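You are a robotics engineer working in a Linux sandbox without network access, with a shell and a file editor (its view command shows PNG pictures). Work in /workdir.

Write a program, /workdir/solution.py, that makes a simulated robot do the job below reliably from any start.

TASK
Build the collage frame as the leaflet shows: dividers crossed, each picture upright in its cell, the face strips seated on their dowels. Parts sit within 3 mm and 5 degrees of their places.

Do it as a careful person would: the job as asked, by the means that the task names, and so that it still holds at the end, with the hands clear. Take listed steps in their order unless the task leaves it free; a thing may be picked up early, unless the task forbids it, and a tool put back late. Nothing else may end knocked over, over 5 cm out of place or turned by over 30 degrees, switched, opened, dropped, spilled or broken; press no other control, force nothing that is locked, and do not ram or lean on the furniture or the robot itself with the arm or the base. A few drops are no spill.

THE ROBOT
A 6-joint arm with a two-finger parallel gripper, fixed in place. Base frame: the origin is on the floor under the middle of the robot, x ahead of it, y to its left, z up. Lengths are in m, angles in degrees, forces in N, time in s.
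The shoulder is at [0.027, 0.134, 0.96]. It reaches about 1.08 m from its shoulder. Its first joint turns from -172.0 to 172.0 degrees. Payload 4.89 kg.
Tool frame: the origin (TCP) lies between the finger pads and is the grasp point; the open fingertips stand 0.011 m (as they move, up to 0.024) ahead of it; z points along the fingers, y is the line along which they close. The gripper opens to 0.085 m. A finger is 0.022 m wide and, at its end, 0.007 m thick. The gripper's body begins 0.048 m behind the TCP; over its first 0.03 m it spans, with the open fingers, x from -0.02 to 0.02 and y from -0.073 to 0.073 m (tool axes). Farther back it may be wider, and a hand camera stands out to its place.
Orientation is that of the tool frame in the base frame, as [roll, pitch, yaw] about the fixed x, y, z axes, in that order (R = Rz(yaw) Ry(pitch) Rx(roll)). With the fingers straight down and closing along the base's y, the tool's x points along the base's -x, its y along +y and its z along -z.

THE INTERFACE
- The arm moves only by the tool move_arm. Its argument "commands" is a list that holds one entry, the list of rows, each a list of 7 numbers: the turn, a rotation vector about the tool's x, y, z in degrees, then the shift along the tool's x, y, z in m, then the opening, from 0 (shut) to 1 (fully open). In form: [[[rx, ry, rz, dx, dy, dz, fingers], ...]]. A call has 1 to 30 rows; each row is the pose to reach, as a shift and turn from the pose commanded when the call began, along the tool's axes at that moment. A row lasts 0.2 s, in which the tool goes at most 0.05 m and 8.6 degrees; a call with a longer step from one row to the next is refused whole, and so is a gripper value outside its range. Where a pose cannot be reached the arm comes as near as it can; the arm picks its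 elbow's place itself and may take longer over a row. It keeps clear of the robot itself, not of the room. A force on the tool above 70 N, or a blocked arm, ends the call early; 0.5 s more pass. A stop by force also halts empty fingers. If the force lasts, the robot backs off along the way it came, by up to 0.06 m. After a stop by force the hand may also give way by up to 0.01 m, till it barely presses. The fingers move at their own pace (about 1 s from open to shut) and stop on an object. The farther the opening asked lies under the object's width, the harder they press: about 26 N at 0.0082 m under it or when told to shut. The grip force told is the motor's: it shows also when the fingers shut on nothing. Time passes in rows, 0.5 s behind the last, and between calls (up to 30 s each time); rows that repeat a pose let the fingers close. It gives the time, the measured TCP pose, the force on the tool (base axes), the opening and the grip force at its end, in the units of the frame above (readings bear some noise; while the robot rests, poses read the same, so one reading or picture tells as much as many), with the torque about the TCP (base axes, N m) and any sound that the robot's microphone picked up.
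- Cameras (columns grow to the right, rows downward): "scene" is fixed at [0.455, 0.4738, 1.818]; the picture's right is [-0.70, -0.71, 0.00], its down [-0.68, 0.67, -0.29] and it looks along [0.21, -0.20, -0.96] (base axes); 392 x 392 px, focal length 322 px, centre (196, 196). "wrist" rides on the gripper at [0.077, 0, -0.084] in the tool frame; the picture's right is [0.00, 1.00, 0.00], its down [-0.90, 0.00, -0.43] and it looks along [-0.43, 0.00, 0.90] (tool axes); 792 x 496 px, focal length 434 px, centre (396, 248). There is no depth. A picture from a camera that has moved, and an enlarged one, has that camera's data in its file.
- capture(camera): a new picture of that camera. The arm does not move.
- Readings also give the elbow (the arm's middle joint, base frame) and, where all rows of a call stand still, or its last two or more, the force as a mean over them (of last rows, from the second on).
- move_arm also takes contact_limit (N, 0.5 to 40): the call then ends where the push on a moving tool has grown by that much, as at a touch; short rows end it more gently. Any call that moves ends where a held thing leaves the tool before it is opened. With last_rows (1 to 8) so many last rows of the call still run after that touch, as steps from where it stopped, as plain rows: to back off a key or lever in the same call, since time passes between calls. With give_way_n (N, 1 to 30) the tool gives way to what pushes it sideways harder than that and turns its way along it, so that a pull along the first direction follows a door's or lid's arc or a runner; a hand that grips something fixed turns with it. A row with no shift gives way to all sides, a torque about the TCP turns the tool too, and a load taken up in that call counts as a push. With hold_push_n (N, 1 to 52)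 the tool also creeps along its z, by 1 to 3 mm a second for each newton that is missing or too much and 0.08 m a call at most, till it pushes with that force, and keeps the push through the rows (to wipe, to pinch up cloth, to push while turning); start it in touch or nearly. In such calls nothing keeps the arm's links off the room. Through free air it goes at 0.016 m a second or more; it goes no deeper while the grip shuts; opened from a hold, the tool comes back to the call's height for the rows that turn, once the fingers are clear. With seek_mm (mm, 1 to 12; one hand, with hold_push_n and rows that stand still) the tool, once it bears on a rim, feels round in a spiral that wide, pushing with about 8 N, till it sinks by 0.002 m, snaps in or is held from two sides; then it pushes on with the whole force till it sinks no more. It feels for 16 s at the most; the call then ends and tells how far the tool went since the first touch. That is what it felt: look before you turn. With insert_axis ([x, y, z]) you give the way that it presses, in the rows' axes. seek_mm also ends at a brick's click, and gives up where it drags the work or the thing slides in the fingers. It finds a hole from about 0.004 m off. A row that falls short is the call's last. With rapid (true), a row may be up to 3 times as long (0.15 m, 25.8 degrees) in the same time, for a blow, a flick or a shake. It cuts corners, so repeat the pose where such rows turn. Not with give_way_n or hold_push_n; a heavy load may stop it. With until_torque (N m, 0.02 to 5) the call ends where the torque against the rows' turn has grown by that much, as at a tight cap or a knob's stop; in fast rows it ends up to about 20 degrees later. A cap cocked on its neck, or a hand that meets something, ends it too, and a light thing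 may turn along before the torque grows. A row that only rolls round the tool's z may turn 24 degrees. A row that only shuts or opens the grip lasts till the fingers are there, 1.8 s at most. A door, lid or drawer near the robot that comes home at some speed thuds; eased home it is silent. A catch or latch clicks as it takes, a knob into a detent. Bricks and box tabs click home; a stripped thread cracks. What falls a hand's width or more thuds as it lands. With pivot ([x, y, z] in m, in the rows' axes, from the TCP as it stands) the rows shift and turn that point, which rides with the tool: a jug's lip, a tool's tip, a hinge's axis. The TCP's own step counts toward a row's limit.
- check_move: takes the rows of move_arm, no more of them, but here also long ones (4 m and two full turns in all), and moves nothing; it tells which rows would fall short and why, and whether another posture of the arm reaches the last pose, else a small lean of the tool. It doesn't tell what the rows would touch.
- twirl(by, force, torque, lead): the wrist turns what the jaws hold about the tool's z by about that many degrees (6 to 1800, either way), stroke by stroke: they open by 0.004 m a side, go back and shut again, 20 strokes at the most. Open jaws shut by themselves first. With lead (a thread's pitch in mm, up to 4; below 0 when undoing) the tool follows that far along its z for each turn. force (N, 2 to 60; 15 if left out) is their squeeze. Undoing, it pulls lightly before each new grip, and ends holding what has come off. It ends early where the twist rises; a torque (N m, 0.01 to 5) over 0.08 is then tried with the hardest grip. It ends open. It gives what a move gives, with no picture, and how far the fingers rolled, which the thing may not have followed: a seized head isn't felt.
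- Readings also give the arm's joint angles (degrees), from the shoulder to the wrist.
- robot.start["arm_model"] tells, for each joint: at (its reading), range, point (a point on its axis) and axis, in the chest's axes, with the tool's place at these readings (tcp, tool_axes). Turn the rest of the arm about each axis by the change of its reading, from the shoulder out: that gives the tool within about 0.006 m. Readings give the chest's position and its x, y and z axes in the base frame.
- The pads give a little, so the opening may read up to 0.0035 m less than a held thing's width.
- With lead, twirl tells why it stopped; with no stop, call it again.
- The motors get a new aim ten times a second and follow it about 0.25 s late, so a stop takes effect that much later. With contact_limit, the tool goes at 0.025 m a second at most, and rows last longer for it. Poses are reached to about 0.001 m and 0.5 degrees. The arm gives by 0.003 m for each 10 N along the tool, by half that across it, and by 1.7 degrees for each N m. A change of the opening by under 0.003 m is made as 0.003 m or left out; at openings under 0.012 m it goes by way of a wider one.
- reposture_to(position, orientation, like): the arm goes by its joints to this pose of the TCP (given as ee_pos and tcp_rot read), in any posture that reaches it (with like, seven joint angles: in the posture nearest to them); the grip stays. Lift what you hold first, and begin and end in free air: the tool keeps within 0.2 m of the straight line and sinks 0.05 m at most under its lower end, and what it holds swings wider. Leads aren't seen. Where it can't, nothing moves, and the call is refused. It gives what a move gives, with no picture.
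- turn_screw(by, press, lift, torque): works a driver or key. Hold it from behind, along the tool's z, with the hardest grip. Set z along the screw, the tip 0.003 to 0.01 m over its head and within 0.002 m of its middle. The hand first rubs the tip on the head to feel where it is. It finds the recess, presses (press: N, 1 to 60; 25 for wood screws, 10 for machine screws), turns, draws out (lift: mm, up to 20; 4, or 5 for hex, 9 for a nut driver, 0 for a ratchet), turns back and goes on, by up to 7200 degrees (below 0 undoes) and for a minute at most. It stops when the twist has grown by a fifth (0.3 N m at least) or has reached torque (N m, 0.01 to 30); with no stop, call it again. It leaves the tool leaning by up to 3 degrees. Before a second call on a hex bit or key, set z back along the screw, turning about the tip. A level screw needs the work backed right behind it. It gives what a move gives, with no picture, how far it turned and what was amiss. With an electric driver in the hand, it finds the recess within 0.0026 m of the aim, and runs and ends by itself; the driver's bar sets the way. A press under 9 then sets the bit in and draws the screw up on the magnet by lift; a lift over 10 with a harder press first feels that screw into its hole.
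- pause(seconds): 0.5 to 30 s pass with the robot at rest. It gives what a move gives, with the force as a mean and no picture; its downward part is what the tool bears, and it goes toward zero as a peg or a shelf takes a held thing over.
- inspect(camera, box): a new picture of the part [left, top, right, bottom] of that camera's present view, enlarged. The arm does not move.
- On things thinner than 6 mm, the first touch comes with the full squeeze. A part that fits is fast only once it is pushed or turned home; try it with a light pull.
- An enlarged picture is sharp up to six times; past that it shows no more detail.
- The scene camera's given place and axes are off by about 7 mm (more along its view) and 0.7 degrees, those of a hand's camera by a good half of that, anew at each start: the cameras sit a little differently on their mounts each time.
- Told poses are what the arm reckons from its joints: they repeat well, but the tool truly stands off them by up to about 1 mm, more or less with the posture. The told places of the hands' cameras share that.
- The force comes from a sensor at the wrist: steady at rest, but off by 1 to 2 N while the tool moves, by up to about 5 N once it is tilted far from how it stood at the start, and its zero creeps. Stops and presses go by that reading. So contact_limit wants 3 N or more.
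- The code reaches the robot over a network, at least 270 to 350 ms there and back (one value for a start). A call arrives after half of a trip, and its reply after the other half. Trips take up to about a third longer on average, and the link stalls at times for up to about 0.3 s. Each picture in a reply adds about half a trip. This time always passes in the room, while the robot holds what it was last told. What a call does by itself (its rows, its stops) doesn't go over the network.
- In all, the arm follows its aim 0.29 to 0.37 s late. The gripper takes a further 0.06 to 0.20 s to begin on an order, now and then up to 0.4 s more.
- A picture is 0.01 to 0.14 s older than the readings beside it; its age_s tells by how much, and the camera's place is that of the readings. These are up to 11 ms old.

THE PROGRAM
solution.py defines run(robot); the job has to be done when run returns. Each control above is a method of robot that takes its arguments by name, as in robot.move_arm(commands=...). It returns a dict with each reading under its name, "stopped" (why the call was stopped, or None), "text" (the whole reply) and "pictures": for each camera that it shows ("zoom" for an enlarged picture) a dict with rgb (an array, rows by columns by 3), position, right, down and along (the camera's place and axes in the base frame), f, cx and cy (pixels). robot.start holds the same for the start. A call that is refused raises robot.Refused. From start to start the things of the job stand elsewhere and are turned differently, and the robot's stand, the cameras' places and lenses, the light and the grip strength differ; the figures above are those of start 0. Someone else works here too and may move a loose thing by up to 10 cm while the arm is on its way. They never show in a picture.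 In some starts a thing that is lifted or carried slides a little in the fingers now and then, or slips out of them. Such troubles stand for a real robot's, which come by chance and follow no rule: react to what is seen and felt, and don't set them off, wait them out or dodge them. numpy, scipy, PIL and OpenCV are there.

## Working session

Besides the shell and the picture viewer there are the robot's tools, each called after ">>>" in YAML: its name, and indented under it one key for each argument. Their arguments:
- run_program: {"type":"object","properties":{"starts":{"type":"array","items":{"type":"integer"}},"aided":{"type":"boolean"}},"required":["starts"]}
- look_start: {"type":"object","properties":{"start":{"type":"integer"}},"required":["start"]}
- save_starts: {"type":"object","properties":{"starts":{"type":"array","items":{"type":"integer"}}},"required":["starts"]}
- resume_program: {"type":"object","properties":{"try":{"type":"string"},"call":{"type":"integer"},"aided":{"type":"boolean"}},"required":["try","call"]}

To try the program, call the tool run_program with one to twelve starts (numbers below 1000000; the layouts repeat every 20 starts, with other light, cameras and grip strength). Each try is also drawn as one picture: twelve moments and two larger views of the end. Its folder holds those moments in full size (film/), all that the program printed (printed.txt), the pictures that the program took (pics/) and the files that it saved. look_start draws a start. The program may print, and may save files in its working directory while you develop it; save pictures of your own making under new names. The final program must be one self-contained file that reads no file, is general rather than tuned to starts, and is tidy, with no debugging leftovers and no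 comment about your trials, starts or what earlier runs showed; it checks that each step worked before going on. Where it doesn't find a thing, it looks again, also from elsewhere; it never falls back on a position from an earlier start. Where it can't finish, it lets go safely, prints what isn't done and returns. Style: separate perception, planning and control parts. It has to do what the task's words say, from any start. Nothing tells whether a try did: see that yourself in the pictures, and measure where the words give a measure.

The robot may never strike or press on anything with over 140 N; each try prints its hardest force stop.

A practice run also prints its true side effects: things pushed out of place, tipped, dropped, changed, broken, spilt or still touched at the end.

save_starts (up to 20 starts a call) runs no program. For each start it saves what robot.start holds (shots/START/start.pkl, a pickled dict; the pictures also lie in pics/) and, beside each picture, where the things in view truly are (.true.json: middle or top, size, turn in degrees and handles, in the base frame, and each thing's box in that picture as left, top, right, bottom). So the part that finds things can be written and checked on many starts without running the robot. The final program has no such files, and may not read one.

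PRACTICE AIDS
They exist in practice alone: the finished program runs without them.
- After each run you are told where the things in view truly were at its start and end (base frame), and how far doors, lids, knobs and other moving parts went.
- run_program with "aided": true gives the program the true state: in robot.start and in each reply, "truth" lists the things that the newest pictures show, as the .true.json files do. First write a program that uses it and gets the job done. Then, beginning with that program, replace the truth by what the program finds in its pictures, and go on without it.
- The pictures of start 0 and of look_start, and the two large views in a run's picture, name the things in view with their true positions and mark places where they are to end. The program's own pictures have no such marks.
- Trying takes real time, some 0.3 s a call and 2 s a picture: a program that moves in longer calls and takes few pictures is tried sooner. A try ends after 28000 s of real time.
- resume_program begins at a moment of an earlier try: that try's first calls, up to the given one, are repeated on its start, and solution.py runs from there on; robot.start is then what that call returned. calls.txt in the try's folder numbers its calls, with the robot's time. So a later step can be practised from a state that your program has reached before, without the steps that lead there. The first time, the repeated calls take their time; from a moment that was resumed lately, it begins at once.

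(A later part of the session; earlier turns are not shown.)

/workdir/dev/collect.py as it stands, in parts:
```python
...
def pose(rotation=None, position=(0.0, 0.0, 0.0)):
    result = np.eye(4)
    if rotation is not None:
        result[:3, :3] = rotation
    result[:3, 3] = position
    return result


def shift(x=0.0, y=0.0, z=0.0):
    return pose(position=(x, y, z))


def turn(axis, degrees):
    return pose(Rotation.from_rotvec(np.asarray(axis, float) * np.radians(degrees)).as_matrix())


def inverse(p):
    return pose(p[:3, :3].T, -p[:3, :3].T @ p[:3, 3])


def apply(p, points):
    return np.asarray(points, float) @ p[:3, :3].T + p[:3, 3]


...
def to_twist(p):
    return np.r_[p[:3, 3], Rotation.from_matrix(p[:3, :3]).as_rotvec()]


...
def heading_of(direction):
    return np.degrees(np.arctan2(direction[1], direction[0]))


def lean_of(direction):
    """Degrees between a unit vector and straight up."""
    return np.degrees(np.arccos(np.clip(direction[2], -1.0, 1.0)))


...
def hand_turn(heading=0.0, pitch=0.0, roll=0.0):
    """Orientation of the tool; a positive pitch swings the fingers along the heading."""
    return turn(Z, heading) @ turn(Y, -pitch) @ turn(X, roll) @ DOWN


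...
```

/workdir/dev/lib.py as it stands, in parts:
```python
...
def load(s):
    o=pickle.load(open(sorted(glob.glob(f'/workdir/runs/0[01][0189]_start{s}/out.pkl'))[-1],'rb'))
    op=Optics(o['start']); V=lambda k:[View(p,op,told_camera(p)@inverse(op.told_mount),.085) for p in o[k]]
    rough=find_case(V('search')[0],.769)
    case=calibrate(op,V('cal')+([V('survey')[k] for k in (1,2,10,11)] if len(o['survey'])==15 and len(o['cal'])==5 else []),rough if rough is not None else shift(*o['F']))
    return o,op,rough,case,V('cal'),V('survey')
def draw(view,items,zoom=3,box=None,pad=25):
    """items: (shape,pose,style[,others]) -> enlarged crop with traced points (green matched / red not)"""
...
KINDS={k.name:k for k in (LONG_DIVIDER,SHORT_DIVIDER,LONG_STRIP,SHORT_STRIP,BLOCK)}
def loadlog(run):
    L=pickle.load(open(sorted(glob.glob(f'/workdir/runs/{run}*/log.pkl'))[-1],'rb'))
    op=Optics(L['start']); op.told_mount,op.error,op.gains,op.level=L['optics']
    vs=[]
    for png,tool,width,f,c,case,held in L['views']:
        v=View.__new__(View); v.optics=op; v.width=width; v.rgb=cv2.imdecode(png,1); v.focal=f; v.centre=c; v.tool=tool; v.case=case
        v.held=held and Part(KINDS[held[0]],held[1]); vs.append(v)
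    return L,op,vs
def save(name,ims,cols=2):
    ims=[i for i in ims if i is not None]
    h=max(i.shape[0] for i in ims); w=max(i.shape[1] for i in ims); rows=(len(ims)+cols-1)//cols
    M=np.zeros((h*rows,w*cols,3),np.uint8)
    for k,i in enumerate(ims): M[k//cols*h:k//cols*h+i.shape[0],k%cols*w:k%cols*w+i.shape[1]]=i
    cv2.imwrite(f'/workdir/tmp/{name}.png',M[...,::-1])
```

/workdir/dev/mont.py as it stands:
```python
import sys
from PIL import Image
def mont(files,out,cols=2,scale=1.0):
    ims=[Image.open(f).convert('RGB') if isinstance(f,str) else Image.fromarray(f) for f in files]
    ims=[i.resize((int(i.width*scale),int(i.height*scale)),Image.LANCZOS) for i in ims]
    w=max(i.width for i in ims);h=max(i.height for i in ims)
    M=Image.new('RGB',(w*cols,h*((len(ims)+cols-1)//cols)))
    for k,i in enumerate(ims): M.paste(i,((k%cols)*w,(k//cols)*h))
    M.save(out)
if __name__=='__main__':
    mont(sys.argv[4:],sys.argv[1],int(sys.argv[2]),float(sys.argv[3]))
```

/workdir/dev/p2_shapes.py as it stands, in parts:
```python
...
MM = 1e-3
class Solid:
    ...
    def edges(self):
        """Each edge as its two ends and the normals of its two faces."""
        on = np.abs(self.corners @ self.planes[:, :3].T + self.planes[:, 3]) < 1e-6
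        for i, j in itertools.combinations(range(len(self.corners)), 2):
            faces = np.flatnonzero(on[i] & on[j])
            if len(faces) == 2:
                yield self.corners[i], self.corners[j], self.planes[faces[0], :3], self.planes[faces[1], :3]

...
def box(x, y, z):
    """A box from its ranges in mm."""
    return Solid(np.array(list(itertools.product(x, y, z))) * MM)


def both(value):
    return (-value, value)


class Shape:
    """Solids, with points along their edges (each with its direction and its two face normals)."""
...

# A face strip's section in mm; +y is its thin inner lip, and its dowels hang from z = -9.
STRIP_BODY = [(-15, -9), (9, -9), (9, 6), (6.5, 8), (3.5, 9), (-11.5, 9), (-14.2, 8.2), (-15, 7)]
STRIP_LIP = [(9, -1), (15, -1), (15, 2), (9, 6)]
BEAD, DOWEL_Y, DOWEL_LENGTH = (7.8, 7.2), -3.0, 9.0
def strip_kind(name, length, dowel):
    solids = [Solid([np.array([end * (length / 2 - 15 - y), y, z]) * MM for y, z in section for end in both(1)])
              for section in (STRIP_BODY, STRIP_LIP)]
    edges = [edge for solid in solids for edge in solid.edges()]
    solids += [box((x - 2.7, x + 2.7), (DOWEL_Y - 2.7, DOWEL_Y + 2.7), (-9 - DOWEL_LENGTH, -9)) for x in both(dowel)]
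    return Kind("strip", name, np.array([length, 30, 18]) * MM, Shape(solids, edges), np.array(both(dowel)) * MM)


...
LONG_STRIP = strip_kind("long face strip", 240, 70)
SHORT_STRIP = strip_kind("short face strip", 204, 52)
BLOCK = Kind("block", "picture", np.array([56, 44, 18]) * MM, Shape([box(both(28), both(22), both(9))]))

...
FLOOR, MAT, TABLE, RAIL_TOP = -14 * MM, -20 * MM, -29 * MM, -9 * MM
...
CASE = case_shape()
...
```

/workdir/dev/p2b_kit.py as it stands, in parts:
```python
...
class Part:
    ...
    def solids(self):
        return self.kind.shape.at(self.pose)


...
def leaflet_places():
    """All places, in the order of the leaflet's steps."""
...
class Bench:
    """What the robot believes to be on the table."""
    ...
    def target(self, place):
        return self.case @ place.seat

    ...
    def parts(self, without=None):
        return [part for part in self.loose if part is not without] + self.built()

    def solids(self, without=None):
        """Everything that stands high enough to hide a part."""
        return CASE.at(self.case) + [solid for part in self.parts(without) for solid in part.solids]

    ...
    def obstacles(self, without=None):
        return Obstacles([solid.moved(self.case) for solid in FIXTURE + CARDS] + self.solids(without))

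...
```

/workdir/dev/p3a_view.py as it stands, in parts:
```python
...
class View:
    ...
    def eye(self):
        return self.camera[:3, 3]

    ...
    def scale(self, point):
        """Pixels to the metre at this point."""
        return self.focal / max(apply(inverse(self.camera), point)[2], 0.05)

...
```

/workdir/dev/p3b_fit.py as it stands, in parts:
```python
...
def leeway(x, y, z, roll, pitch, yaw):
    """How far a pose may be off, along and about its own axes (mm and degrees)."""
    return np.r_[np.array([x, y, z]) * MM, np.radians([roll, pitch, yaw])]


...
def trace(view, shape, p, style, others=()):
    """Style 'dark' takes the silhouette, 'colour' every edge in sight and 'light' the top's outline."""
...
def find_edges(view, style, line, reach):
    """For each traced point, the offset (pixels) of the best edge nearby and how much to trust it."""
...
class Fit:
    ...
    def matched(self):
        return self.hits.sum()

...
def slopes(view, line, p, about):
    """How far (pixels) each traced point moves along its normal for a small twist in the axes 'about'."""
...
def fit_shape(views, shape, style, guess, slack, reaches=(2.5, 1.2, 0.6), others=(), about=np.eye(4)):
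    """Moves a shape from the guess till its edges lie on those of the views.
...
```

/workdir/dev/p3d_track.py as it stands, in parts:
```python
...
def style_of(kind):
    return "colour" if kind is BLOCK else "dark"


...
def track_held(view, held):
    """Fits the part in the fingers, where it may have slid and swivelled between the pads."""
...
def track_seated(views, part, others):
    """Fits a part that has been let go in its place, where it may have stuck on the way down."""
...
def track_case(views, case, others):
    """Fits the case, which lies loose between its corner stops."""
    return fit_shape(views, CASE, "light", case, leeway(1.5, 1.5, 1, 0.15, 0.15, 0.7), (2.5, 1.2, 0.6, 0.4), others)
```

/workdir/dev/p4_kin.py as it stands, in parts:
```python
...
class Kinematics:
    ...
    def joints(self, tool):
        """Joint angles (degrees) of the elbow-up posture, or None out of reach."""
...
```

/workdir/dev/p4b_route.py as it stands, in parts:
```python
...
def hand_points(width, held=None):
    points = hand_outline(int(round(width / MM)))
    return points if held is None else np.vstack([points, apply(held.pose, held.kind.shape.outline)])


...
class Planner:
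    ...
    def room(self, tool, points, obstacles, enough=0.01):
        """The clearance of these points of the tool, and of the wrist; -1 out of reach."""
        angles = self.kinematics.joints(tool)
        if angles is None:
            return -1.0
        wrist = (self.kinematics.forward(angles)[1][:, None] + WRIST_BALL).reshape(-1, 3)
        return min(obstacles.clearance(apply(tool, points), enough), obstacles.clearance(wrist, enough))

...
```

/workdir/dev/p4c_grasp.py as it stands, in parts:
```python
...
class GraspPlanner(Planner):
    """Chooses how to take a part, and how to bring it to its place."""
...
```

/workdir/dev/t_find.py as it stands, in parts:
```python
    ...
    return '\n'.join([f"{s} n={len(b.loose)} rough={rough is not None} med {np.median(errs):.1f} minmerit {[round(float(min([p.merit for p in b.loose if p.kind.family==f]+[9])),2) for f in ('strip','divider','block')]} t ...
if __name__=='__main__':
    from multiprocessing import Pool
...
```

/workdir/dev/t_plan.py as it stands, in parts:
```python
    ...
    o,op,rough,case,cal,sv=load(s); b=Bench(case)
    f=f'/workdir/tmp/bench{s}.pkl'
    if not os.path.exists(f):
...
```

```bash
cd /workdir && grep -v "lying\|case v" runs/020_start7/events.txt | cut -c1-150 | tail -52 | grep -v "line_up"; ls -la --time-style=full-iso runs/010_start*/printed.txt | awk '{print $7,$9}' | sort | head -12; python3 -c "
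import pickle
L=pickle.load(open('runs/020_start7/log.pkl','rb')); print(L['start']['truth'][0])"
```

```text
[756 1736s]   seat v185 q0.62 [0.04, -0.26, 0.76, -1.24, 0.03, -0.36] TRUE d[0.4, 0.0, -5.6] dyaw 0.4 tilt 0/1.3
[756 1736s]   height 1.1
[756 1736s] SEATED long face strip
[761 1746s]  again short face strip [187, 188] ('short face strip', 1.06, [-0.33, 256.61, -0.39, 1.5, 0.02, 0.07], 'TRUE d[-0.1, -0.6, -4.3] dyaw -0.1
[761 1746s] PICK short face strip cost 0.0 open 44 [-16.0, 0.0, 20.29, 0.0, 0.0, 0.0]
[766 1758s]   feel False [-0.5, -0.0, 0.2] [-0.3, -0.2, -0.8]
[769 1763s]   held v190 q0.90 [-0.57, 0.02, 0.79, 0.03, -0.02, 0.03] w30.0 at [0.53, 256.78, 23.86] TRUE d[-0.9, -0.8, -3.6] dyaw 0.0 tilt 0/1.5
[771 1768s]   held v191 q0.88 [-0.1, -0.0, 0.13, 0.01, 0.04, -0.01] w30.0 at [0.55, -137.92, 38.84] TRUE d[-0.8, -0.1, -2.7] dyaw -0.1 tilt 2/0.3
[775 1781s]   feel False [0.3, 0.2, 0.2] [1.7, 2.0, -0.3]
[775 1781s]   height 0.6
[782 1796s]   seat v192 q0.68 [-0.02, 0.24, -0.43, -0.26, 0.01, 0.11] TRUE d[-0.1, -0.7, -4.6] dyaw -0.0 tilt 0/0.3
[782 1796s]   height -0.3
[782 1796s] SEATED short face strip
[787 1806s]  again short face strip [194, 195] ('short face strip', 1.01, [-0.97, 322.92, -0.2, 2.37, 0.03, 1.7], 'TRUE none')
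[787 1806s] PICK short face strip cost 0.0 open 44 [16.0, 0.0, 20.29, 0.0, 0.0, 180.0]
[792 1818s]   feel False [-0.2, 0.1, 0.4] [0.1, 0.5, -0.6]
[795 1822s]   held v197 q0.90 [0.53, -0.24, 1.81, 0.01, -0.33, -0.1] w30.0 at [-1.29, 323.89, 23.19] TRUE none
[797 1830s]   held v198 q0.89 [-0.04, 0.03, -0.01, -0.02, 0.31, 0.06] w30.0 at [0.37, 138.32, 38.5] TRUE none
[802 1847s]   feel False [0.2, -0.7, 0.0] [0.1, -0.1, -0.9]
[802 1847s]   height 0.3
[809 1861s]   seat v199 q0.73 [-0.34, 1.84, 0.75, 1.22, 0.02, -0.11] TRUE none
[809 1861s]   height 1.1
[809 1861s] SEATED short face strip
[814 1869s]  again long face strip [201, 202] ('long face strip', 1.01, [1.24, 198.94, -0.49, 1.44, 0.12, -0.16], 'TRUE d[0.2, -0.3, -4.4] dyaw 0.1 ti
[814 1869s] PICK long face strip cost 0.0 open 44 [-34.0, 0.0, 20.29, 0.0, 0.0, 0.0]
[818 1880s]   feel False [-0.3, 0.6, 0.4] [-0.2, 0.3, -0.6]
[821 1884s]   held v204 q0.89 [-0.33, 0.06, 1.35, 0.05, -0.13, 0.26] w30.0 at [2.0, 198.87, 23.05] TRUE d[-0.5, -0.3, -3.0] dyaw 0.3 tilt 0/1.5
[823 1889s]   held v205 q0.87 [0.05, -0.05, -0.16, 0.03, 0.21, -0.04] w30.0 at [-120.75, 0.38, 39.55] TRUE d[0.2, 1.3, -3.4] dyaw 0.0 tilt 1/0.1
[829 1908s]   feel True [1.0, 0.1, 12.9] [0.3, 0.0, 0.3]
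[829 1908s]   height 13.3
[832 1912s]   held v206 q0.88 [-2.57, -0.01, 0.44, 0.07, 7.35, -0.1] w30.0 at [-120.69, 0.1, 34.29] TRUE d[-0.4, 0.9, -3.2] dyaw -0.1 tilt 7/7.2
[836 1925s]   feel True [0.2, 0.1, 14.8] [-0.3, 0.2, -0.5]
[836 1925s]   height 15.6
[839 1928s]   held v207 q0.88 [-1.13, -0.0, 1.18, 0.04, 3.37, -0.16] w30.0 at [-119.89, -0.18, 36.2] TRUE d[-0.1, 0.9, -4.1] dyaw -0.0 tilt 4/3.5
[846 1950s]   feel True [0.8, 0.2, 13.9] [-0.2, -0.4, 0.2]
[846 1950s]   height 14.0
[849 1954s]   held v208 q0.87 [-1.02, -0.0, 0.11, -0.03, 2.82, -0.27] w30.0 at [-120.49, -0.46, 37.5] TRUE d[0.5, 1.3, -3.4] dyaw -0.0 tilt 3/2.8
[854 1970s]   feel True [0.3, -0.5, 13.5] [-0.9, -0.3, -0.6]
[854 1970s]   height 13.8
[857 1973s]   held v209 q0.85 [-1.16, 0.0, 0.02, 0.01, 3.12, -0.04] w30.0 at [-119.92, 0.63, 37.27] TRUE d[0.1, 0.4, -3.1] dyaw 0.1 tilt 3/2.7
[861 1987s]   feel False [0.4, -0.5, 0.6] [0.4, -2.0, 0.1]
[861 1987s]   height 0.9
[868 2001s]   seat v210 q0.56 [0.39, 0.25, 0.39, -0.73, 0.0, -0.07] TRUE d[-0.1, 0.2, -5.2] dyaw 0.2 tilt 0/0.7
[868 2001s]   height 0.6
[868 2001s] SEATED long face strip
21:21:52.370848953 runs/010_start12/printed.txt
21:21:53.398848981 runs/010_start18/printed.txt
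21:21:54.302849006 runs/010_start13/printed.txt
21:21:54.490849011 runs/010_start10/printed.txt
21:22:05.004294050 runs/010_start1/printed.txt
21:22:05.278849310 runs/010_start0/printed.txt
21:22:05.338849312 runs/010_start2/printed.txt
21:22:06.482849344 runs/010_start16/printed.txt
21:22:18.758849684 runs/010_start7/printed.txt
21:22:18.786849685 runs/010_start19/printed.txt
21:22:21.626849764 runs/010_start5/printed.txt
21:22:27.670849931 runs/010_start3/printed.txt
{'name': 'long divider', 'centre': [0.625, 0.118, 0.756], 'size': [0.189, 0.004, 0.014], 'yaw': -90.0, 'tilt': 0, 'foot_top_z': [0.749, 0.763]}
```

```bash
cd /workdir && cat > tmp/x.py <<'E'
exec(open('/workdir/dev/lib.py').read())
L,op,V=loadlog('020')
ims=[]
for k in (68,61,133,140):
    v=V[k]; im=v.rgb.copy()
    if v.held: im=draw(v,[(v.held.kind.shape,v.tool@v.held.pose,style_of(v.held.kind))],zoom=1,box=(0,0,792,496))
    else: im=draw(v,[(LONG_STRIP.shape,v.case@leaflet_places()[13].seat,'dark')],zoom=1,box=(0,0,792,496))
    ims.append(im)
save('a',ims,2)
E
python3 tmp/x.py
```

```text
(no output)
```

View /workdir/tmp/a.png

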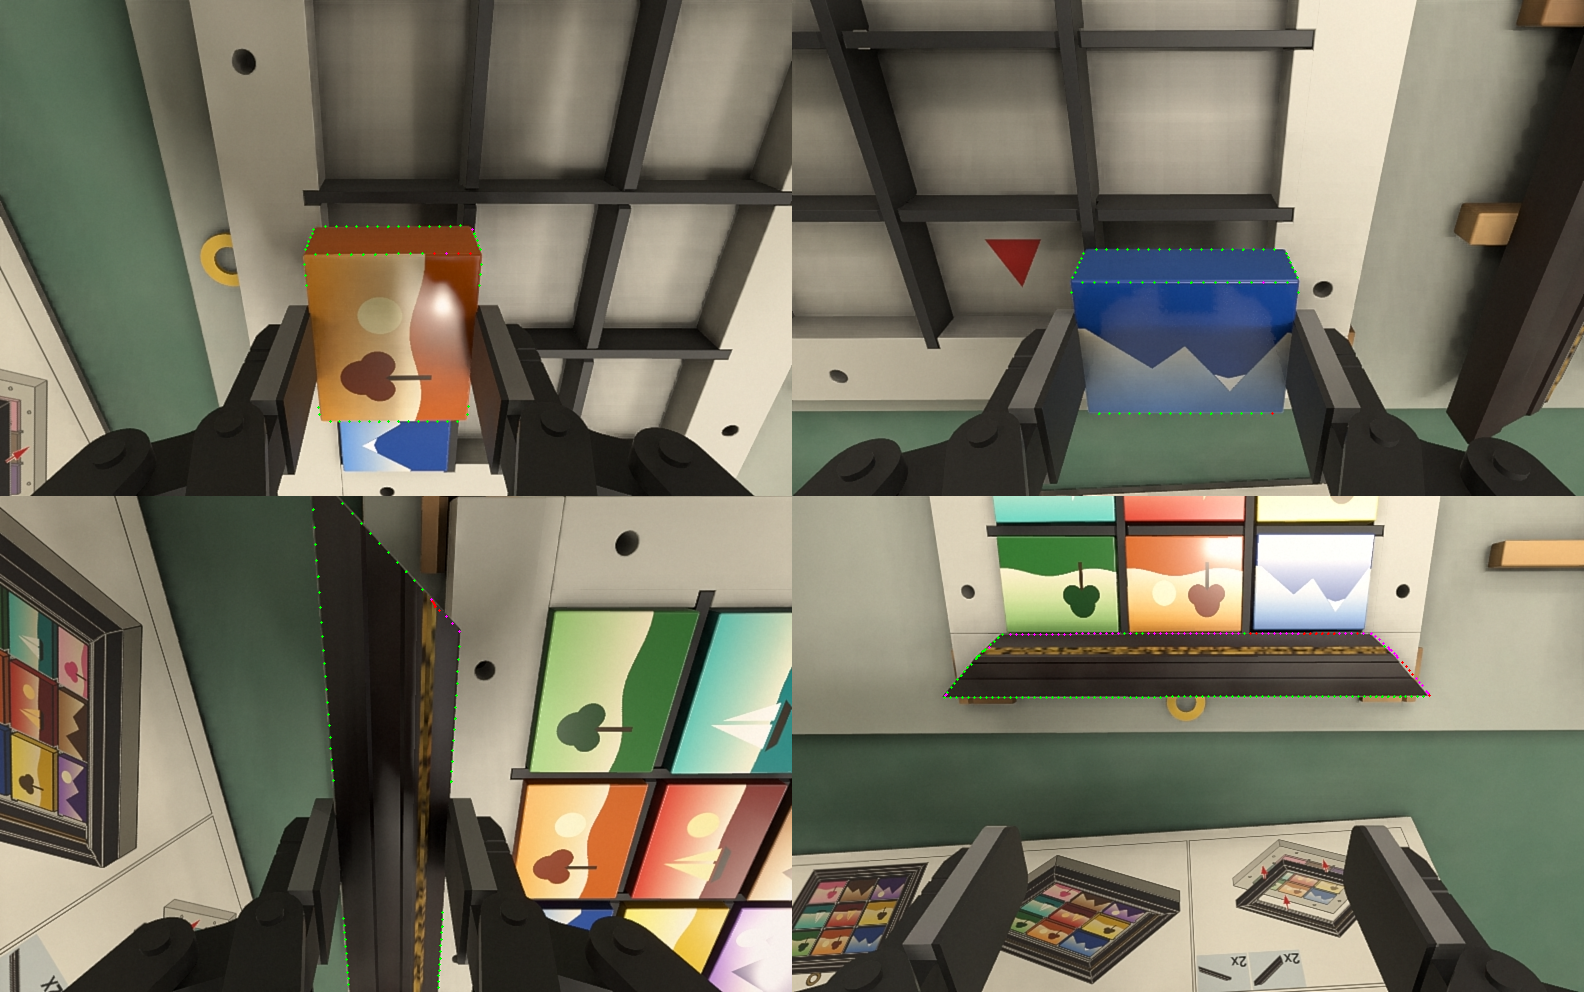

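```bash
cd /workdir && cat > tmp/x.py <<'E'
exec(open('/workdir/dev/lib.py').read())
L,op,V=loadlog('020')
ims=[]
def g(im): return (255*(im/255.)**.55).astype(np.uint8)
for k in (131,133,191,205):
    v=V[k]; f=track_held(v,v.held)
    ims.append(g(draw(v,[(v.held.kind.shape,f.pose,'dark')],zoom=4,box=(290,0,490,170))))
save('a',ims,2)
E
python3 tmp/x.py
```

```text
(no output)
```

View /workdir/tmp/a.png

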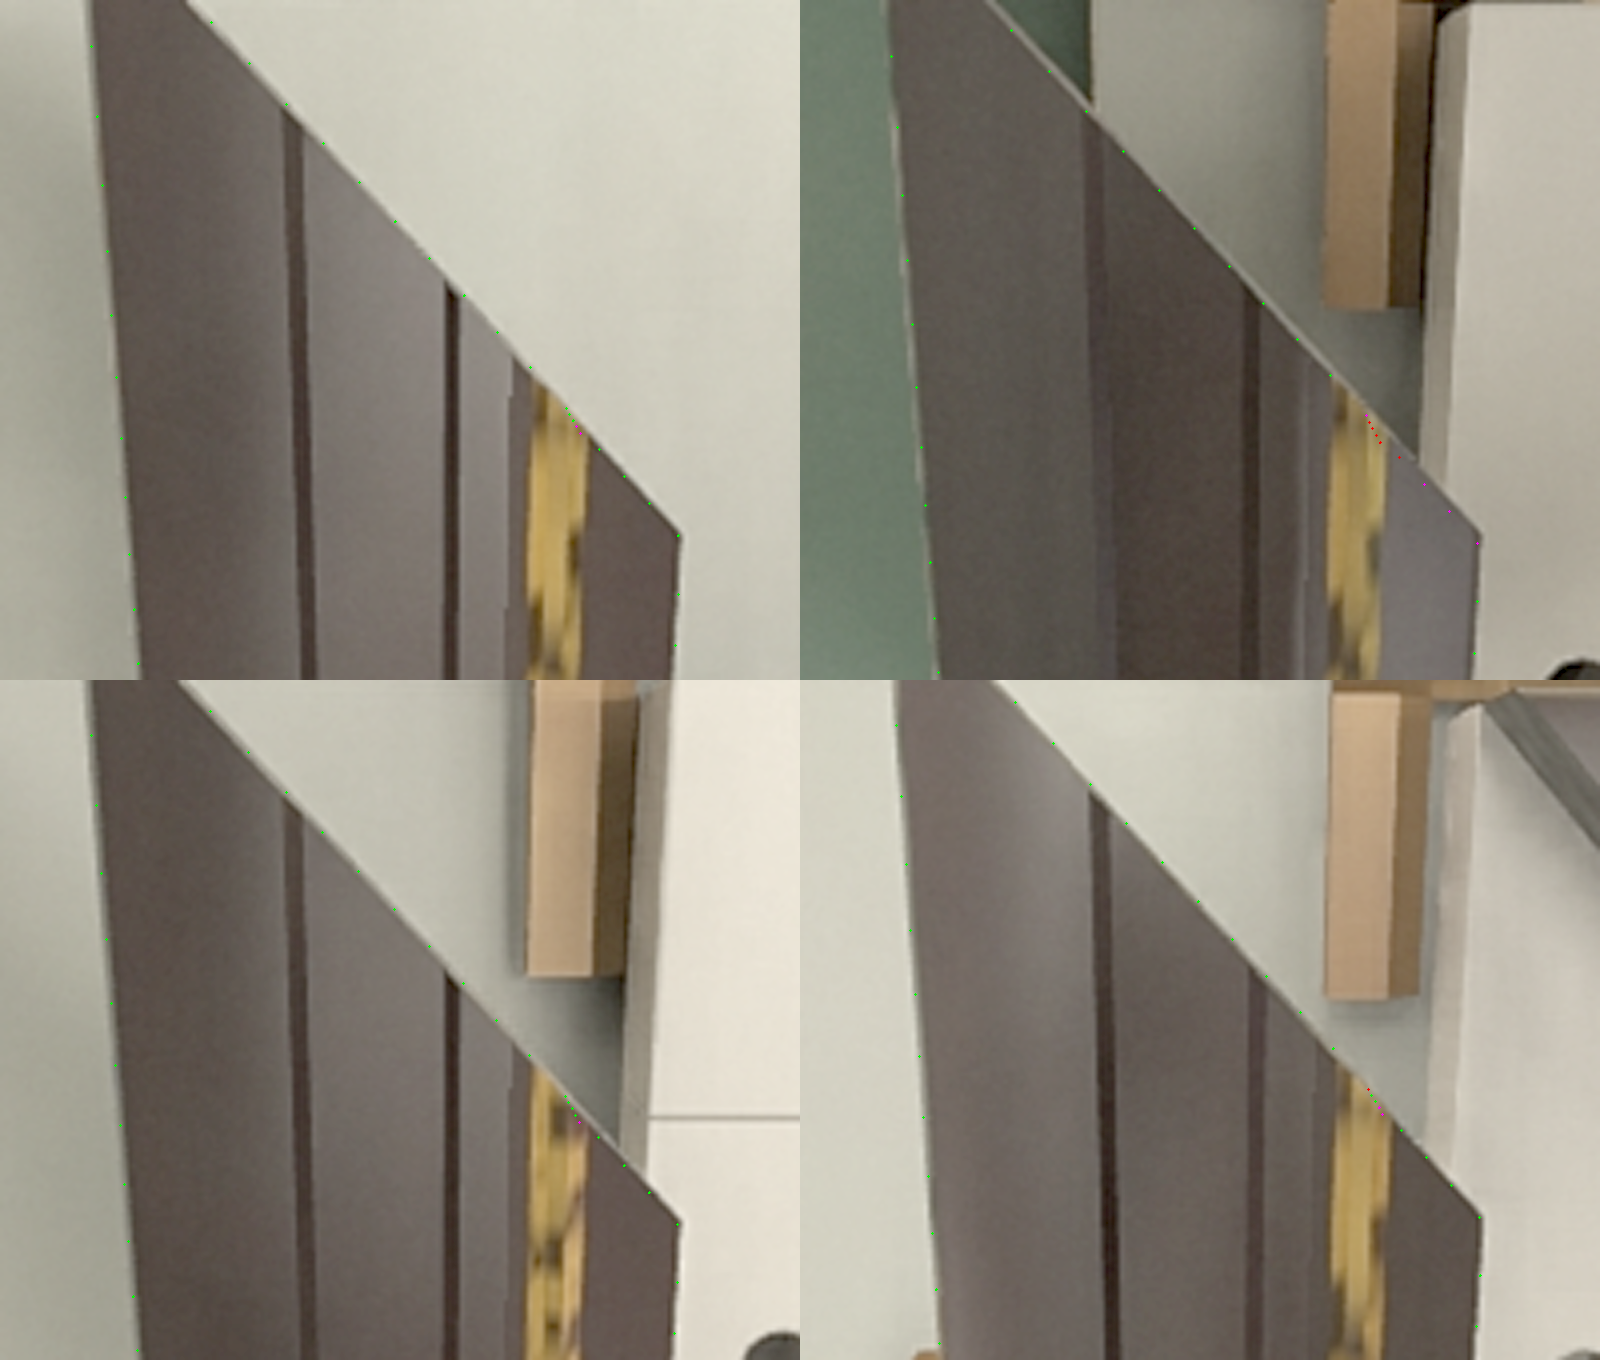

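```bash
cd /workdir && cat > dev/fitprof.py <<'E'
exec(open('/workdir/dev/lib.py').read())
# fit the strip's visible section from strips lying flat on the rails (z, roll, pitch known)
def mk(length,dowel,th):
    body=np.array(STRIP_BODY,float); lip=np.array(STRIP_LIP,float)
    for (w,i,a),t in zip(PAR,th):
        if w=='b': body[i,a]+=t
        elif w=='l': lip[i,a]+=t
    ins=th[-1]
    return [np.array([[end*(length/2-15-y-ins),y,z] for y,z in sec for end in both(1)])*MM for sec in (body,lip)]
PAR=[('b',0,0),('b',0,1),('b',7,0),('b',7,1),('b',6,0),('b',6,1),('b',5,1),('b',4,1),('l',1,0),('l',1,1),('l',2,0),('l',2,1),('e',0,0)]
def disp(kind,local):
    """d(point)/d(param) by locating each point on its edge"""
    L=kind.size[0]/MM; base=np.vstack(mk(L,0,np.zeros(len(PAR))))
    D=[(np.vstack(mk(L,0,np.eye(len(PAR))[k]))-base) for k in range(len(PAR))]
    E=[(np.linalg.norm(base-a,axis=1).argmin(),np.linalg.norm(base-b,axis=1).argmin()) for s in kind.shape.solids[:2] for a,b,_,_ in s.edges()]
    A=base[[e[0] for e in E]]; B=base[[e[1] for e in E]]
    t=np.clip(np.einsum('pek,ek->pe',local[:,None]-A,B-A)/np.sum((B-A)**2,1),0,1)
    d=np.linalg.norm(A+t[...,None]*(B-A)-local[:,None],axis=2); e=d.argmin(1); t=t[np.arange(len(e)),e][:,None]
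    i,j=np.array(E)[e].T
    return np.stack([(1-t)*d_[i]+t*d_[j] for d_ in D],-1)
def gather(groups):
    rows=[];
    for g,(views,kind,p,others) in enumerate(groups):
        for v in views:
            line=trace(v,kind.shape,p,'dark',others)
            if len(line.local)<10: continue
            off,w=find_edges(v,'dark',line,max(3,int(1.3e-3*v.scale(p[:3,3]))))
            S=slopes(v,line,p,np.eye(4)); J=np.einsum('pk,pkn->pn',S[:,:3],disp(kind,line.local))
            for a in zip(S[:,[0,1,5]],J,off,w): rows.append((g,*a))
    return rows
def solve(rows,n,label):
    A=np.zeros((len(rows),3*n+len(PAR)+1)); b=np.array([r[3] for r in rows]); w0=np.array([r[4] for r in rows])
    for k,(g,s,j,o,w) in enumerate(rows): A[k,3*g:3*g+3]=s*1e-3; A[k,3*n:-1]=j; A[k,-1]=1
    x=np.zeros(A.shape[1]); P=np.diag(np.r_[np.full(3*n,.01),np.full(len(PAR),4.),2000.])
    for it in range(8):
        w=w0/(1+((b-A@x)/(1.0 if it<3 else .5))**2); x=np.linalg.solve((A.T*w)@A+P,(A.T*w)@b)
    print(label,len(rows),x[3*n:].round(2),'mad %.2f -> %.2f'%(np.median(np.abs(b[w0>.5])),np.median(np.abs((b-A@x)[w0>.5]))))
def flat(views,kind,p,case,others):
    p=shift(p[0,3],p[1,3],apply(case,[*apply(inverse(case),p[:3,3])[:2],0])[2])@turn(Z,heading_of(p[:3,0]))
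    return fit_shape(views,kind.shape,'dark',p,leeway(2,2,.001,.001,.001,1),others=others).pose
if __name__=='__main__':
  print(PAR)
  L,op,V=loadlog('020'); G=[]
  for ks,kind,xy,h in (((128,129,130),LONG_STRIP,(0,188.3),0),((162,163,164),LONG_STRIP,(5.7,422.3),11.1),((187,188,189),SHORT_STRIP,(-.3,256.6),0),((194,195,196),SHORT_STRIP,(-1,322.9),1.7),((201,202,203),LONG_STRIP,(1.2,198.9),-.16),((178,179,180),LONG_STRIP,(-1,368.4),0)):
    vs=[V[k] for k in ks]; case=vs[0].case; G.append((vs,kind,flat(vs,kind,case@shift(xy[0]*MM,xy[1]*MM)@turn(Z,h),case,[]),[]))
  solve(gather(G),len(G),'020')
  for s in (0,1,2,3,7,10,12,13,16,18):
    o,op,rough,case,cal,sv=load(s); P=[Part(KINDS[k],p) for k,p,i,m in pickle.load(open(f'/workdir/tmp/bench{s}.pkl','rb'))]; G=[]
    for q in P:
        if q.kind.family=='strip' and lean_of(q.pose[:3,2])<5 and abs(q.pose[2,3]-case[2,3])<.002:
            ot=[x for r in P if r is not q for x in r.solids]; G.append((sv+cal,q.kind,flat(sv,q.kind,q.pose,case,ot),ot))
    solve(gather(G),len(G),s)
E
OMP_NUM_THREADS=1 python3 dev/fitprof.py
```

```text
[('b', 0, 0), ('b', 0, 1), ('b', 7, 0), ('b', 7, 1), ('b', 6, 0), ('b', 6, 1), ('b', 5, 1), ('b', 4, 1), ('l', 1, 0), ('l', 1, 1), ('l', 2, 0), ('l', 2, 1), ('e', 0, 0)]
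020 2997 [-0.02  0.33  0.35  0.26  0.02  0.43  0.05 -0.7  -0.47  0.15 -0.21  0.48  0.34 -0.  ] mad 0.51 -> 0.24
0 4858 [ 1.29 -0.37  1.05 -0.26  0.66 -0.18 -0.4  -0.93  0.25 -0.7   0.62  0.14 -0.53 -0.03] mad 0.47 -> 0.29
1 4966 [ 0.78 -0.56  0.64 -0.43  0.91  0.34 -0.53 -1.   -0.12 -0.18  0.1  -0.01 -0.12 -0.02] mad 0.49 -> 0.31
2 4806 [ 0.61 -0.4   0.48 -0.57 -0.18 -0.27 -0.47 -1.03 -0.45 -0.92 -0.04  0.19  0.15 -0.02] mad 0.53 -> 0.33
3 3660 [ 1.19 -0.5   1.09  0.36  0.79 -0.13 -0.36 -0.82  0.35 -0.75  0.48  0.25 -0.37 -0.03] mad 0.53 -> 0.33
7 4926 [ 0.72 -0.38  0.38 -0.07  0.1  -0.07 -0.21 -0.69 -0.34 -1.05  0.09  0.2   0.02 -0.03] mad 0.36 -> 0.30
10 3640 [ 0.53 -0.3   0.34 -0.2   0.31  0.2  -0.18 -0.66 -0.35 -1.23 -0.08  0.09  0.21 -0.02] mad 0.40 -> 0.28
12 4814 [ 1.09 -0.55  0.87  0.11  0.36 -0.07 -0.28 -0.8   0.01 -1.18  0.53  0.11 -0.36 -0.03] mad 0.35 -> 0.25
13 4856 [ 0.74 -0.45  0.6   0.85  0.06  0.44 -0.01 -0.53 -0.37 -0.05  0.25  0.02  0.11 -0.01] mad 0.43 -> 0.23
16 4811 [ 1.1  -0.33  0.76 -0.48  0.35 -0.11 -0.24 -0.71 -0.03 -1.02  0.35  0.46 -0.29 -0.02] mad 0.50 -> 0.33
18 3622 [ 0.57 -0.18  0.58  0.83 -0.09  0.1  -0.18 -0.54 -0.27 -0.29  0.13  0.05  0.05 -0.02] mad 0.36 -> 0.28
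```

```bash
cd /workdir && python3 - <<'E'
import re
s=open('dev/p2_shapes.py').read()
s=s.replace("STRIP_BODY = [(-15, -9), (9, -9), (9, 6), (6.5, 8), (3.5, 9), (-11.5, 9), (-14.2, 8.2), (-15, 7)]","STRIP_BODY = [(-14.5, -9), (9, -9), (9, 6), (6.5, 7.5), (3.5, 8.3), (-11.5, 8.8), (-14.1, 8.2), (-14.5, 7)]")
s=s.replace("STRIP_LIP = [(9, -1), (15, -1), (15, 2), (9, 6)]","STRIP_LIP = [(9, -1.6), (14.8, -1.6), (14.8, 2.1), (9, 6)]")
s=s.replace("end * (length / 2 - 15 - y)","end * (length / 2 - 15.6 - y)")
s=s.replace("# A face strip's section in mm; +y is","# A face strip's section in mm, within its pale bevels; +y is")
s=s.replace("Shape([box(both(28), both(22), both(9))])","Shape([box(both(27.75), both(21.75), both(8.85))])")
open('dev/p2_shapes.py','w').write(s)
E
cat > dev/t_held.py <<'E'
exec(open('/workdir/dev/lib.py').read())
import re
run=sys.argv[1]; L,op,V=loadlog(run); R={}
prev=None
for e in L['events']:
    m=re.search(r'held v(\d+) .* at (\[.*?\]) TRUE d(\[.*?\]) dyaw (\S+) tilt (\d+)',e)
    if not m: continue
    v=V[int(m[1])]; true=apply(v.case,np.array(eval(m[2]))*MM)+np.array(eval(m[3]))*MM
    if v.held.kind.family=='divider': continue
    f=track_held(v,v.held); c=apply(f.pose,[0,0,-.0045 if v.held.kind.family=='strip' else 0])
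    R.setdefault(v.held.kind.name,[]).append(np.r_[(true-c)@v.tool[:3,:3]*1e3,int(m[5])-lean_of(f.pose[:3,2]),f.quality])
for k,r in R.items(): print(k,len(r),'mean',np.mean(r,0).round(2),'sd',np.std(r,0).round(2))
E
OMP_NUM_THREADS=1 python3 dev/t_held.py 020
```

```text
picture 19 mean [ 0.04  0.04 -0.21 -0.36  0.83] sd [0.37 0.37 0.51 0.88 0.1 ]
long face strip 35 mean [ 0.54 -0.08 -0.18  0.18  0.79] sd [1.11 0.37 0.93 1.65 0.06]
short face strip 2 mean [ 0.02 -0.38  0.37  0.04  0.89] sd [0.06 0.41 0.45 1.53 0.  ]
```

```bash
cd /workdir && cat >> dev/t_held.py <<'E'
if len(sys.argv)>2: print(np.round(R['long face strip'],1))
E
OMP_NUM_THREADS=1 python3 dev/t_held.py 020 1 | tr -d '[]' | paste - - 
```

```text
picture 19 mean  0.04  0.04 -0.21 -0.36  0.83 sd 0.37 0.37 0.51 0.88 0.1 	long face strip 35 mean  0.54 -0.08 -0.18  0.18  0.79 sd 1.11 0.37 0.93 1.65 0.06
short face strip 2 mean  0.02 -0.38  0.37  0.04  0.89 sd 0.06 0.41 0.45 1.53 0.  	-0.  -0.2 -0.1 -1.4  0.9
  0.8 -0.1 -0.6  1.4  0.7	  0.5  0.1 -0.8  1.7  0.7
  0.1 -0.3 -0.9  0.2  0.7	  0.8 -0.1 -0.2  0.2  0.7
  0.4  0.6 -0.6  0.7  0.8	  0.3 -0.  -0.3  0.8  0.8
  0.9  0.6 -0.6  0.4  0.8	  1.   0.2 -0.1  0.5  0.8
  0.5 -0.4  0.9 -3.8  0.8	  0.2 -1.1  1.1  4.   0.8
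  0.9  0.   0.5  0.6  0.8	  0.4 -0.3 -0.3  0.8  0.8
  0.7 -0.3  0.1  0.8  0.8	  0.4 -0.3 -0.1  0.7  0.8
  1.  -0.1  0.2  0.9  0.8	  0.6 -0.3 -0.3  0.4  0.8
  0.9 -0.1 -0.4  0.9  0.8	  0.   0.2  0.5 -1.4  0.9
  0.9 -0.  -0.3  0.4  0.8	  0.9 -0.1 -0.3  0.4  0.7
  0.4  0.1 -0.5  0.7  0.7	  0.6  0.1 -0.4  0.8  0.8
  0.   0.7 -0.1  0.6  0.8	  0.2 -0.3 -0.6  0.2  0.8
  0.7 -0.5 -0.2  0.4  0.8	  1.  -0.1 -0.4  0.7  0.8
  6.1 -0.5 -4.7 -6.7  0.6	 -1.4 -0.7  0.1  1.1  0.9
 -0.3 -0.3  0.1 -1.5  0.9	  0.4  0.3  0.5  0.7  0.9
 -0.5 -0.3  0.4 -0.4  0.9	 -0.2  0.   1.3  0.4  0.9
  0.1  0.6  0.5  0.1  0.9	 -0.9  0.2  0.4  0.2  0.9
```

```bash
cd /workdir
cat > tmp/x.py <<'E'
exec(open('/workdir/dev/lib.py').read())
o,op,rough,case,cal,sv=load(16); b=Bench(case); pl=GraspPlanner(o['start'],op,b); K=pl.kinematics
print(K.base,K.limits.tolist(),case[:3,3]); ob=b.obstacles()
for pt in ((-.1,0),(-.1,.25),(-.1,-.25)):
  point=apply(case,(*pt,MAT)); outward=heading_of(point-K.base)
  for swing in (90,-90,0,180,45,-45,135,-135):
    for roll in (118,-118):
      res=[]
      for h in (.12,.17,.25,.35):
        start=shift(*point+h*Z)@hand_turn(outward+swing); path=[start@turn(X,roll*s) for s in np.linspace(0,1,24)]
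        r=[pl.room(t,hand_points(.024),ob,.02) for t in path]; bad=[k for k,x in enumerate(r) if x<.02]
        res.append('ok' if not bad else '%d%s'%(bad[0],'J' if r[bad[0]]==-1 else 'c'))
      if 'ok' in res or pt[1]==0: print(pt,swing,roll,'dir %.0f'%(heading_of(path[-1][:3,2])-outward),res,K.joints(path[-1]))
E
OMP_NUM_THREADS=1 python3 tmp/x.py
```

```text
[ 0.06   -0.0003  0.9599] [[-166.0, 166.0], [-91.0, 108.0], [14.0, 160.0], [-62.0, 269.0], [-166.0, 166.0], [-171.0, 171.0]] [0.7156 0.2175 0.7691]
(-0.1, 0) 90 118 dir -0 ['17J', '18J', '19J', '21J'] None
(-0.1, 0) 90 -118 dir -180 ['16J', '16J', '14J', '11J'] None
(-0.1, 0) -90 118 dir -180 ['16J', '16J', '14J', '11J'] None
(-0.1, 0) -90 -118 dir -0 ['17J', '18J', '19J', '21J'] None
(-0.1, 0) 0 118 dir -90 ['14J', '14J', '14J', '14J'] [ 28.9026  58.85    56.9311 -50.4279 151.0918 164.3367]
(-0.1, 0) 0 -118 dir 90 ['20c', '22c', 'ok', 'ok'] [ -10.4944   52.0465   62.9086  -20.2233   41.443  -127.0272]
(-0.1, 0) 180 118 dir 90 ['20c', '22c', 'ok', 'ok'] [-10.4944  52.0465  62.9086 -20.2233  41.443   52.9728]
(-0.1, 0) 180 -118 dir -90 ['2J', '2J', '2J', '2J'] [ 28.9026  58.85    56.9311 -50.4279 151.0918 -15.6633]
(-0.1, 0) 45 118 dir -45 ['17c', '18c', '21J', '22J'] None
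(-0.1, 0) 45 -118 dir 135 ['18c', '21c', 'ok', '18J'] [  -0.1288   74.3867   15.9616  -29.7507   69.4137 -101.5201]
(-0.1, 0) -45 118 dir -135 ['20c', '22c', 'ok', '18J'] None
(-0.1, 0) -45 -118 dir 45 ['14J', '14J', '14J', '14J'] None
(-0.1, 0) 135 118 dir 45 ['14J', '14J', '14J', '14J'] None
(-0.1, 0) 135 -118 dir -135 ['20c', '22c', 'ok', '18J'] None
(-0.1, 0) -135 118 dir 135 ['18c', '21c', 'ok', '18J'] [ -0.1288  74.3867  15.9616 -29.7507  69.4137  78.4799]
(-0.1, 0) -135 -118 dir -45 ['17c', '18c', '21J', '22J'] None
(-0.1, 0.25) 90 118 dir -0 ['16c', '18c', '22J', 'ok'] [ 24.9519  51.012   96.1352 265.9955  76.6586 -82.7559]
(-0.1, 0.25) -90 -118 dir 0 ['16c', '18c', '22J', 'ok'] [ 24.9519  51.012   96.1352 265.9955  76.6586  97.2441]
(-0.1, 0.25) 45 118 dir -45 ['16c', '18c', '22c', 'ok'] [  41.8024   58.4342   76.2879  262.5087  129.9854 -116.4826]
(-0.1, 0.25) -135 -118 dir -45 ['16c', '18c', '22c', 'ok'] [ 41.8024  58.4342  76.2879 262.5087 129.9854  63.5174]
(-0.1, -0.25) 90 -118 dir 180 ['17c', '19c', 'ok', '15J'] None
(-0.1, -0.25) -90 118 dir 180 ['17c', '19c', 'ok', '15J'] None
(-0.1, -0.25) 0 -118 dir 90 ['20c', '23c', 'ok', 'ok'] [ -37.2935   46.6864   72.9302  -13.9571   42.9295 -124.8617]
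(-0.1, -0.25) 180 118 dir 90 ['20c', '23c', 'ok', 'ok'] [-37.2935  46.6864  72.9302 -13.9571  42.9295  55.1383]
(-0.1, -0.25) 45 -118 dir 135 ['20c', '22c', 'ok', 'ok'] [ -26.0309   62.7605   39.383   -17.7394   70.4378 -100.8908]
(-0.1, -0.25) -45 118 dir -135 ['19c', '21c', 'ok', 'ok'] [ -1.9326  65.0605  35.7088 -25.5254 127.5231 114.1003]
(-0.1, -0.25) 135 -118 dir -135 ['19c', '21c', 'ok', 'ok'] [ -1.9326  65.0605  35.7088 -25.5254 127.5231 -65.8997]
(-0.1, -0.25) -135 118 dir 135 ['20c', '22c', 'ok', 'ok'] [-26.0309  62.7605  39.383  -17.7394  70.4378  79.1092]
```

```bash
cd /workdir && grep -B7 -A6 "MISHAP the part slipped" runs/020_start7/events.txt | tail -14 | cut -c1-200; grep -B4 -A3 "slipped\|left the tool" runs/019_start7/events.txt | cut -c1-200 | head -20; sed -n '80,83p' runs/020_start7/calls.txt | cut -c1-400; cat runs/020_start7/printed.txt | head
```

```text
[384 843s] SEATED purple picture
[389 853s]  again pink picture [113, 114] ('pink picture', 0.86, [69.0, -427.04, -10.07, -0.1, 0.34, 154.46], 'TRUE d[-0.3, -0.2, -0.1] dyaw -0.5 tilt 0/0.2')
[389 853s] PICK pink picture cost 0.0 open 72 [0.0, 0.0, 21.97, 0.0, 0.0, 90.0]
[392 862s]   lying v115 q0.75 [0.04, -0.06, -0.18, -0.13, 0.0, -0.1]
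[393 866s]   feel False [-0.4, 0.1, 0.7] [-0.6, 0.1, -0.6]
[396 871s]   held v116 q0.69 [-0.14, 0.01, 2.17, 0.01, -0.28, -0.02] w55.9 at [68.39, -427.23, 12.89] TRUE d[0.3, 1.0, 0.9] dyaw -0.3 tilt 0/0.5
[397 874s]    stopped: stopped in row 8: the held thing left the tool; th [-0.3, -0.6, -0.4]
[397 874s] MISHAP the part slipped out of the fingers
[409 898s] stock 5 missing []
[414 907s]  again pink picture [121, 122] ('pink picture', 0.69, [41.94, -342.04, -10.06, 0.59, 0.17, -173.2], 'TRUE d[-0.2, -0.2, -0.3] dyaw 0.2 tilt 0/0.4')
[414 907s] PICK pink picture cost 0.0 open 72 [0.0, 0.0, 21.97, 0.0, 0.0, 90.0]
[417 912s]   lying v123 q0.69 [-0.04, -0.4, -0.17, -0.11, 0.01, 0.03]
[419 917s]   feel False [-0.0, -0.3, 0.0] [0.1, -0.4, -0.5]
[422 922s]   held v124 q0.67 [-1.16, -0.08, 0.92, 0.13, 1.25, -0.15] w55.9 at [41.21, -342.16, 13.5] TRUE d[0.6, -0.1, 0.2] dyaw 0.2 tilt 0/1.6
[50 120s]  again long divider [22, 23] ('long divider', 0.98, [-179.75, -0.15, -12.45, -0.08, 0.15, 89.97], 'TRUE d[-0.3, -0.1, -0.2] dyaw -0.0 tilt 0/0.1')
[50 120s] PICK long divider cost 0.0 open 16 [24.5, 0.0, 21.48, 0.0, 0.0, 180.0]
[53 128s]   lying v24 q0.79 [-0.02, 0.55, 0.01, 0.04, -0.02, -0.01]
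[54 132s]   feel False [0.6, 0.0, -0.1] [0.4, -0.1, 0.0]
[56 136s]    stopped: stopped in row 6: the held thing left the tool; th [-0.3, -0.2, -0.6]
[57 136s]   held v25 q0.59 [1.28, 0.43, -0.0, 0.0, -0.0, -0.05] w0.0 at [-179.28, 1.13, 12.82] TRUE d[4.3, -0.3, -25.5] dyaw -0.0 tilt 90/0.1
[59 143s]   feel False [-0.2, -0.1, -0.1] [-0.1, -0.2, 0.0]
[59 143s] MISHAP the long divider is not in the fingers
80 189.9 s move_arm
81 191.7 s move_arm
82 193.4 s move_arm
83 195.4 s move_arm
long divider: the part slipped out of the fingers
pink picture: the part slipped out of the fingers
long face strip: the long face strip is not seated
long face strip: the long face strip did not go in
long face strip: the long face strip did not go in
The frame is built.
filled 17 mishaps 5 real 1558
```

```bash
cd /workdir && cat > tmp/x.py <<'E'
exec(open('/workdir/dev/lib.py').read())
L,op,V=loadlog('020'); b=Bench(L['case']); P=b.places; ims=[]
for p in P[:13]: p.filled=True
for ks,i,fill in (((140,141),13,0),((146,147),13,0),((183,184),13,0),((185,186),13,1),((192,193),15,1),((199,200),16,1),((210,211),14,1)):
    vs=[V[k] for k in ks]; b.case=track_case(vs,vs[0].case,[s for q in b.parts() for s in q.solids]).pose
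    c=track_case(vs,vs[0].case,[s for q in b.parts() for s in q.solids])
    t=b.target(P[i]); f=track_seated(vs,Part(P[i].kind,t),b.solids()); tw=to_twist(inverse(t)@f.pose)
    print(ks,'case q%.2f'%c.quality,c.matched.round(),(to_twist(inverse(vs[0].case)@c.pose)[:3]*1e3).round(2),'q%.2f'%f.quality,(tw[:3]*1e3).round(2),np.degrees(tw[3:]).round(2))
    if ks[0] in (140,199,210): ims+=[draw(v,[(P[i].kind.shape,f.pose,'dark',b.solids()),(CASE,b.case,'light',[s for q in b.parts() for s in q.solids])],zoom=1.4,box=(120,0,680,260)) for v in vs]
    P[i].filled=bool(fill)
save('a',ims,2)
E
OMP_NUM_THREADS=1 python3 tmp/x.py
```

```text
(140, 141) case q0.32 179.0 [-0.08 -0.53 -0.07] q0.78 [-0.02 -0.09  0.61] [ 0.35  0.13 -0.12]
(146, 147) case q0.31 177.0 [-0.38 -0.4  -0.3 ] q0.81 [-0.35 -0.02  1.14] [-0.8  -0.06 -0.14]
(183, 184) case q0.31 178.0 [ 0.02  0.08 -0.08] q0.85 [-0.11 -0.02  0.83] [-0.57  0.01 -0.31]
(185, 186) case q0.32 182.0 [ 0.36 -0.04 -0.11] q0.85 [ 0.08 -0.19  0.75] [ 0.04  0.08 -0.34]
(192, 193) case q0.51 231.0 [-0.02 -0.09  0.15] q0.66 [-0.85 -0.2  -0.27] [0.26 0.05 0.09]
(199, 200) case q0.59 175.0 [0.19 1.43 0.1 ] q0.66 [0.52 1.62 0.56] [-0.02  0.04 -0.12]
(210, 211) case q0.10 41.0 [-0.22 -0.38  0.06] q0.50 [0.21 1.32 0.34] [ 0.31 -0.05 -0.07]
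```

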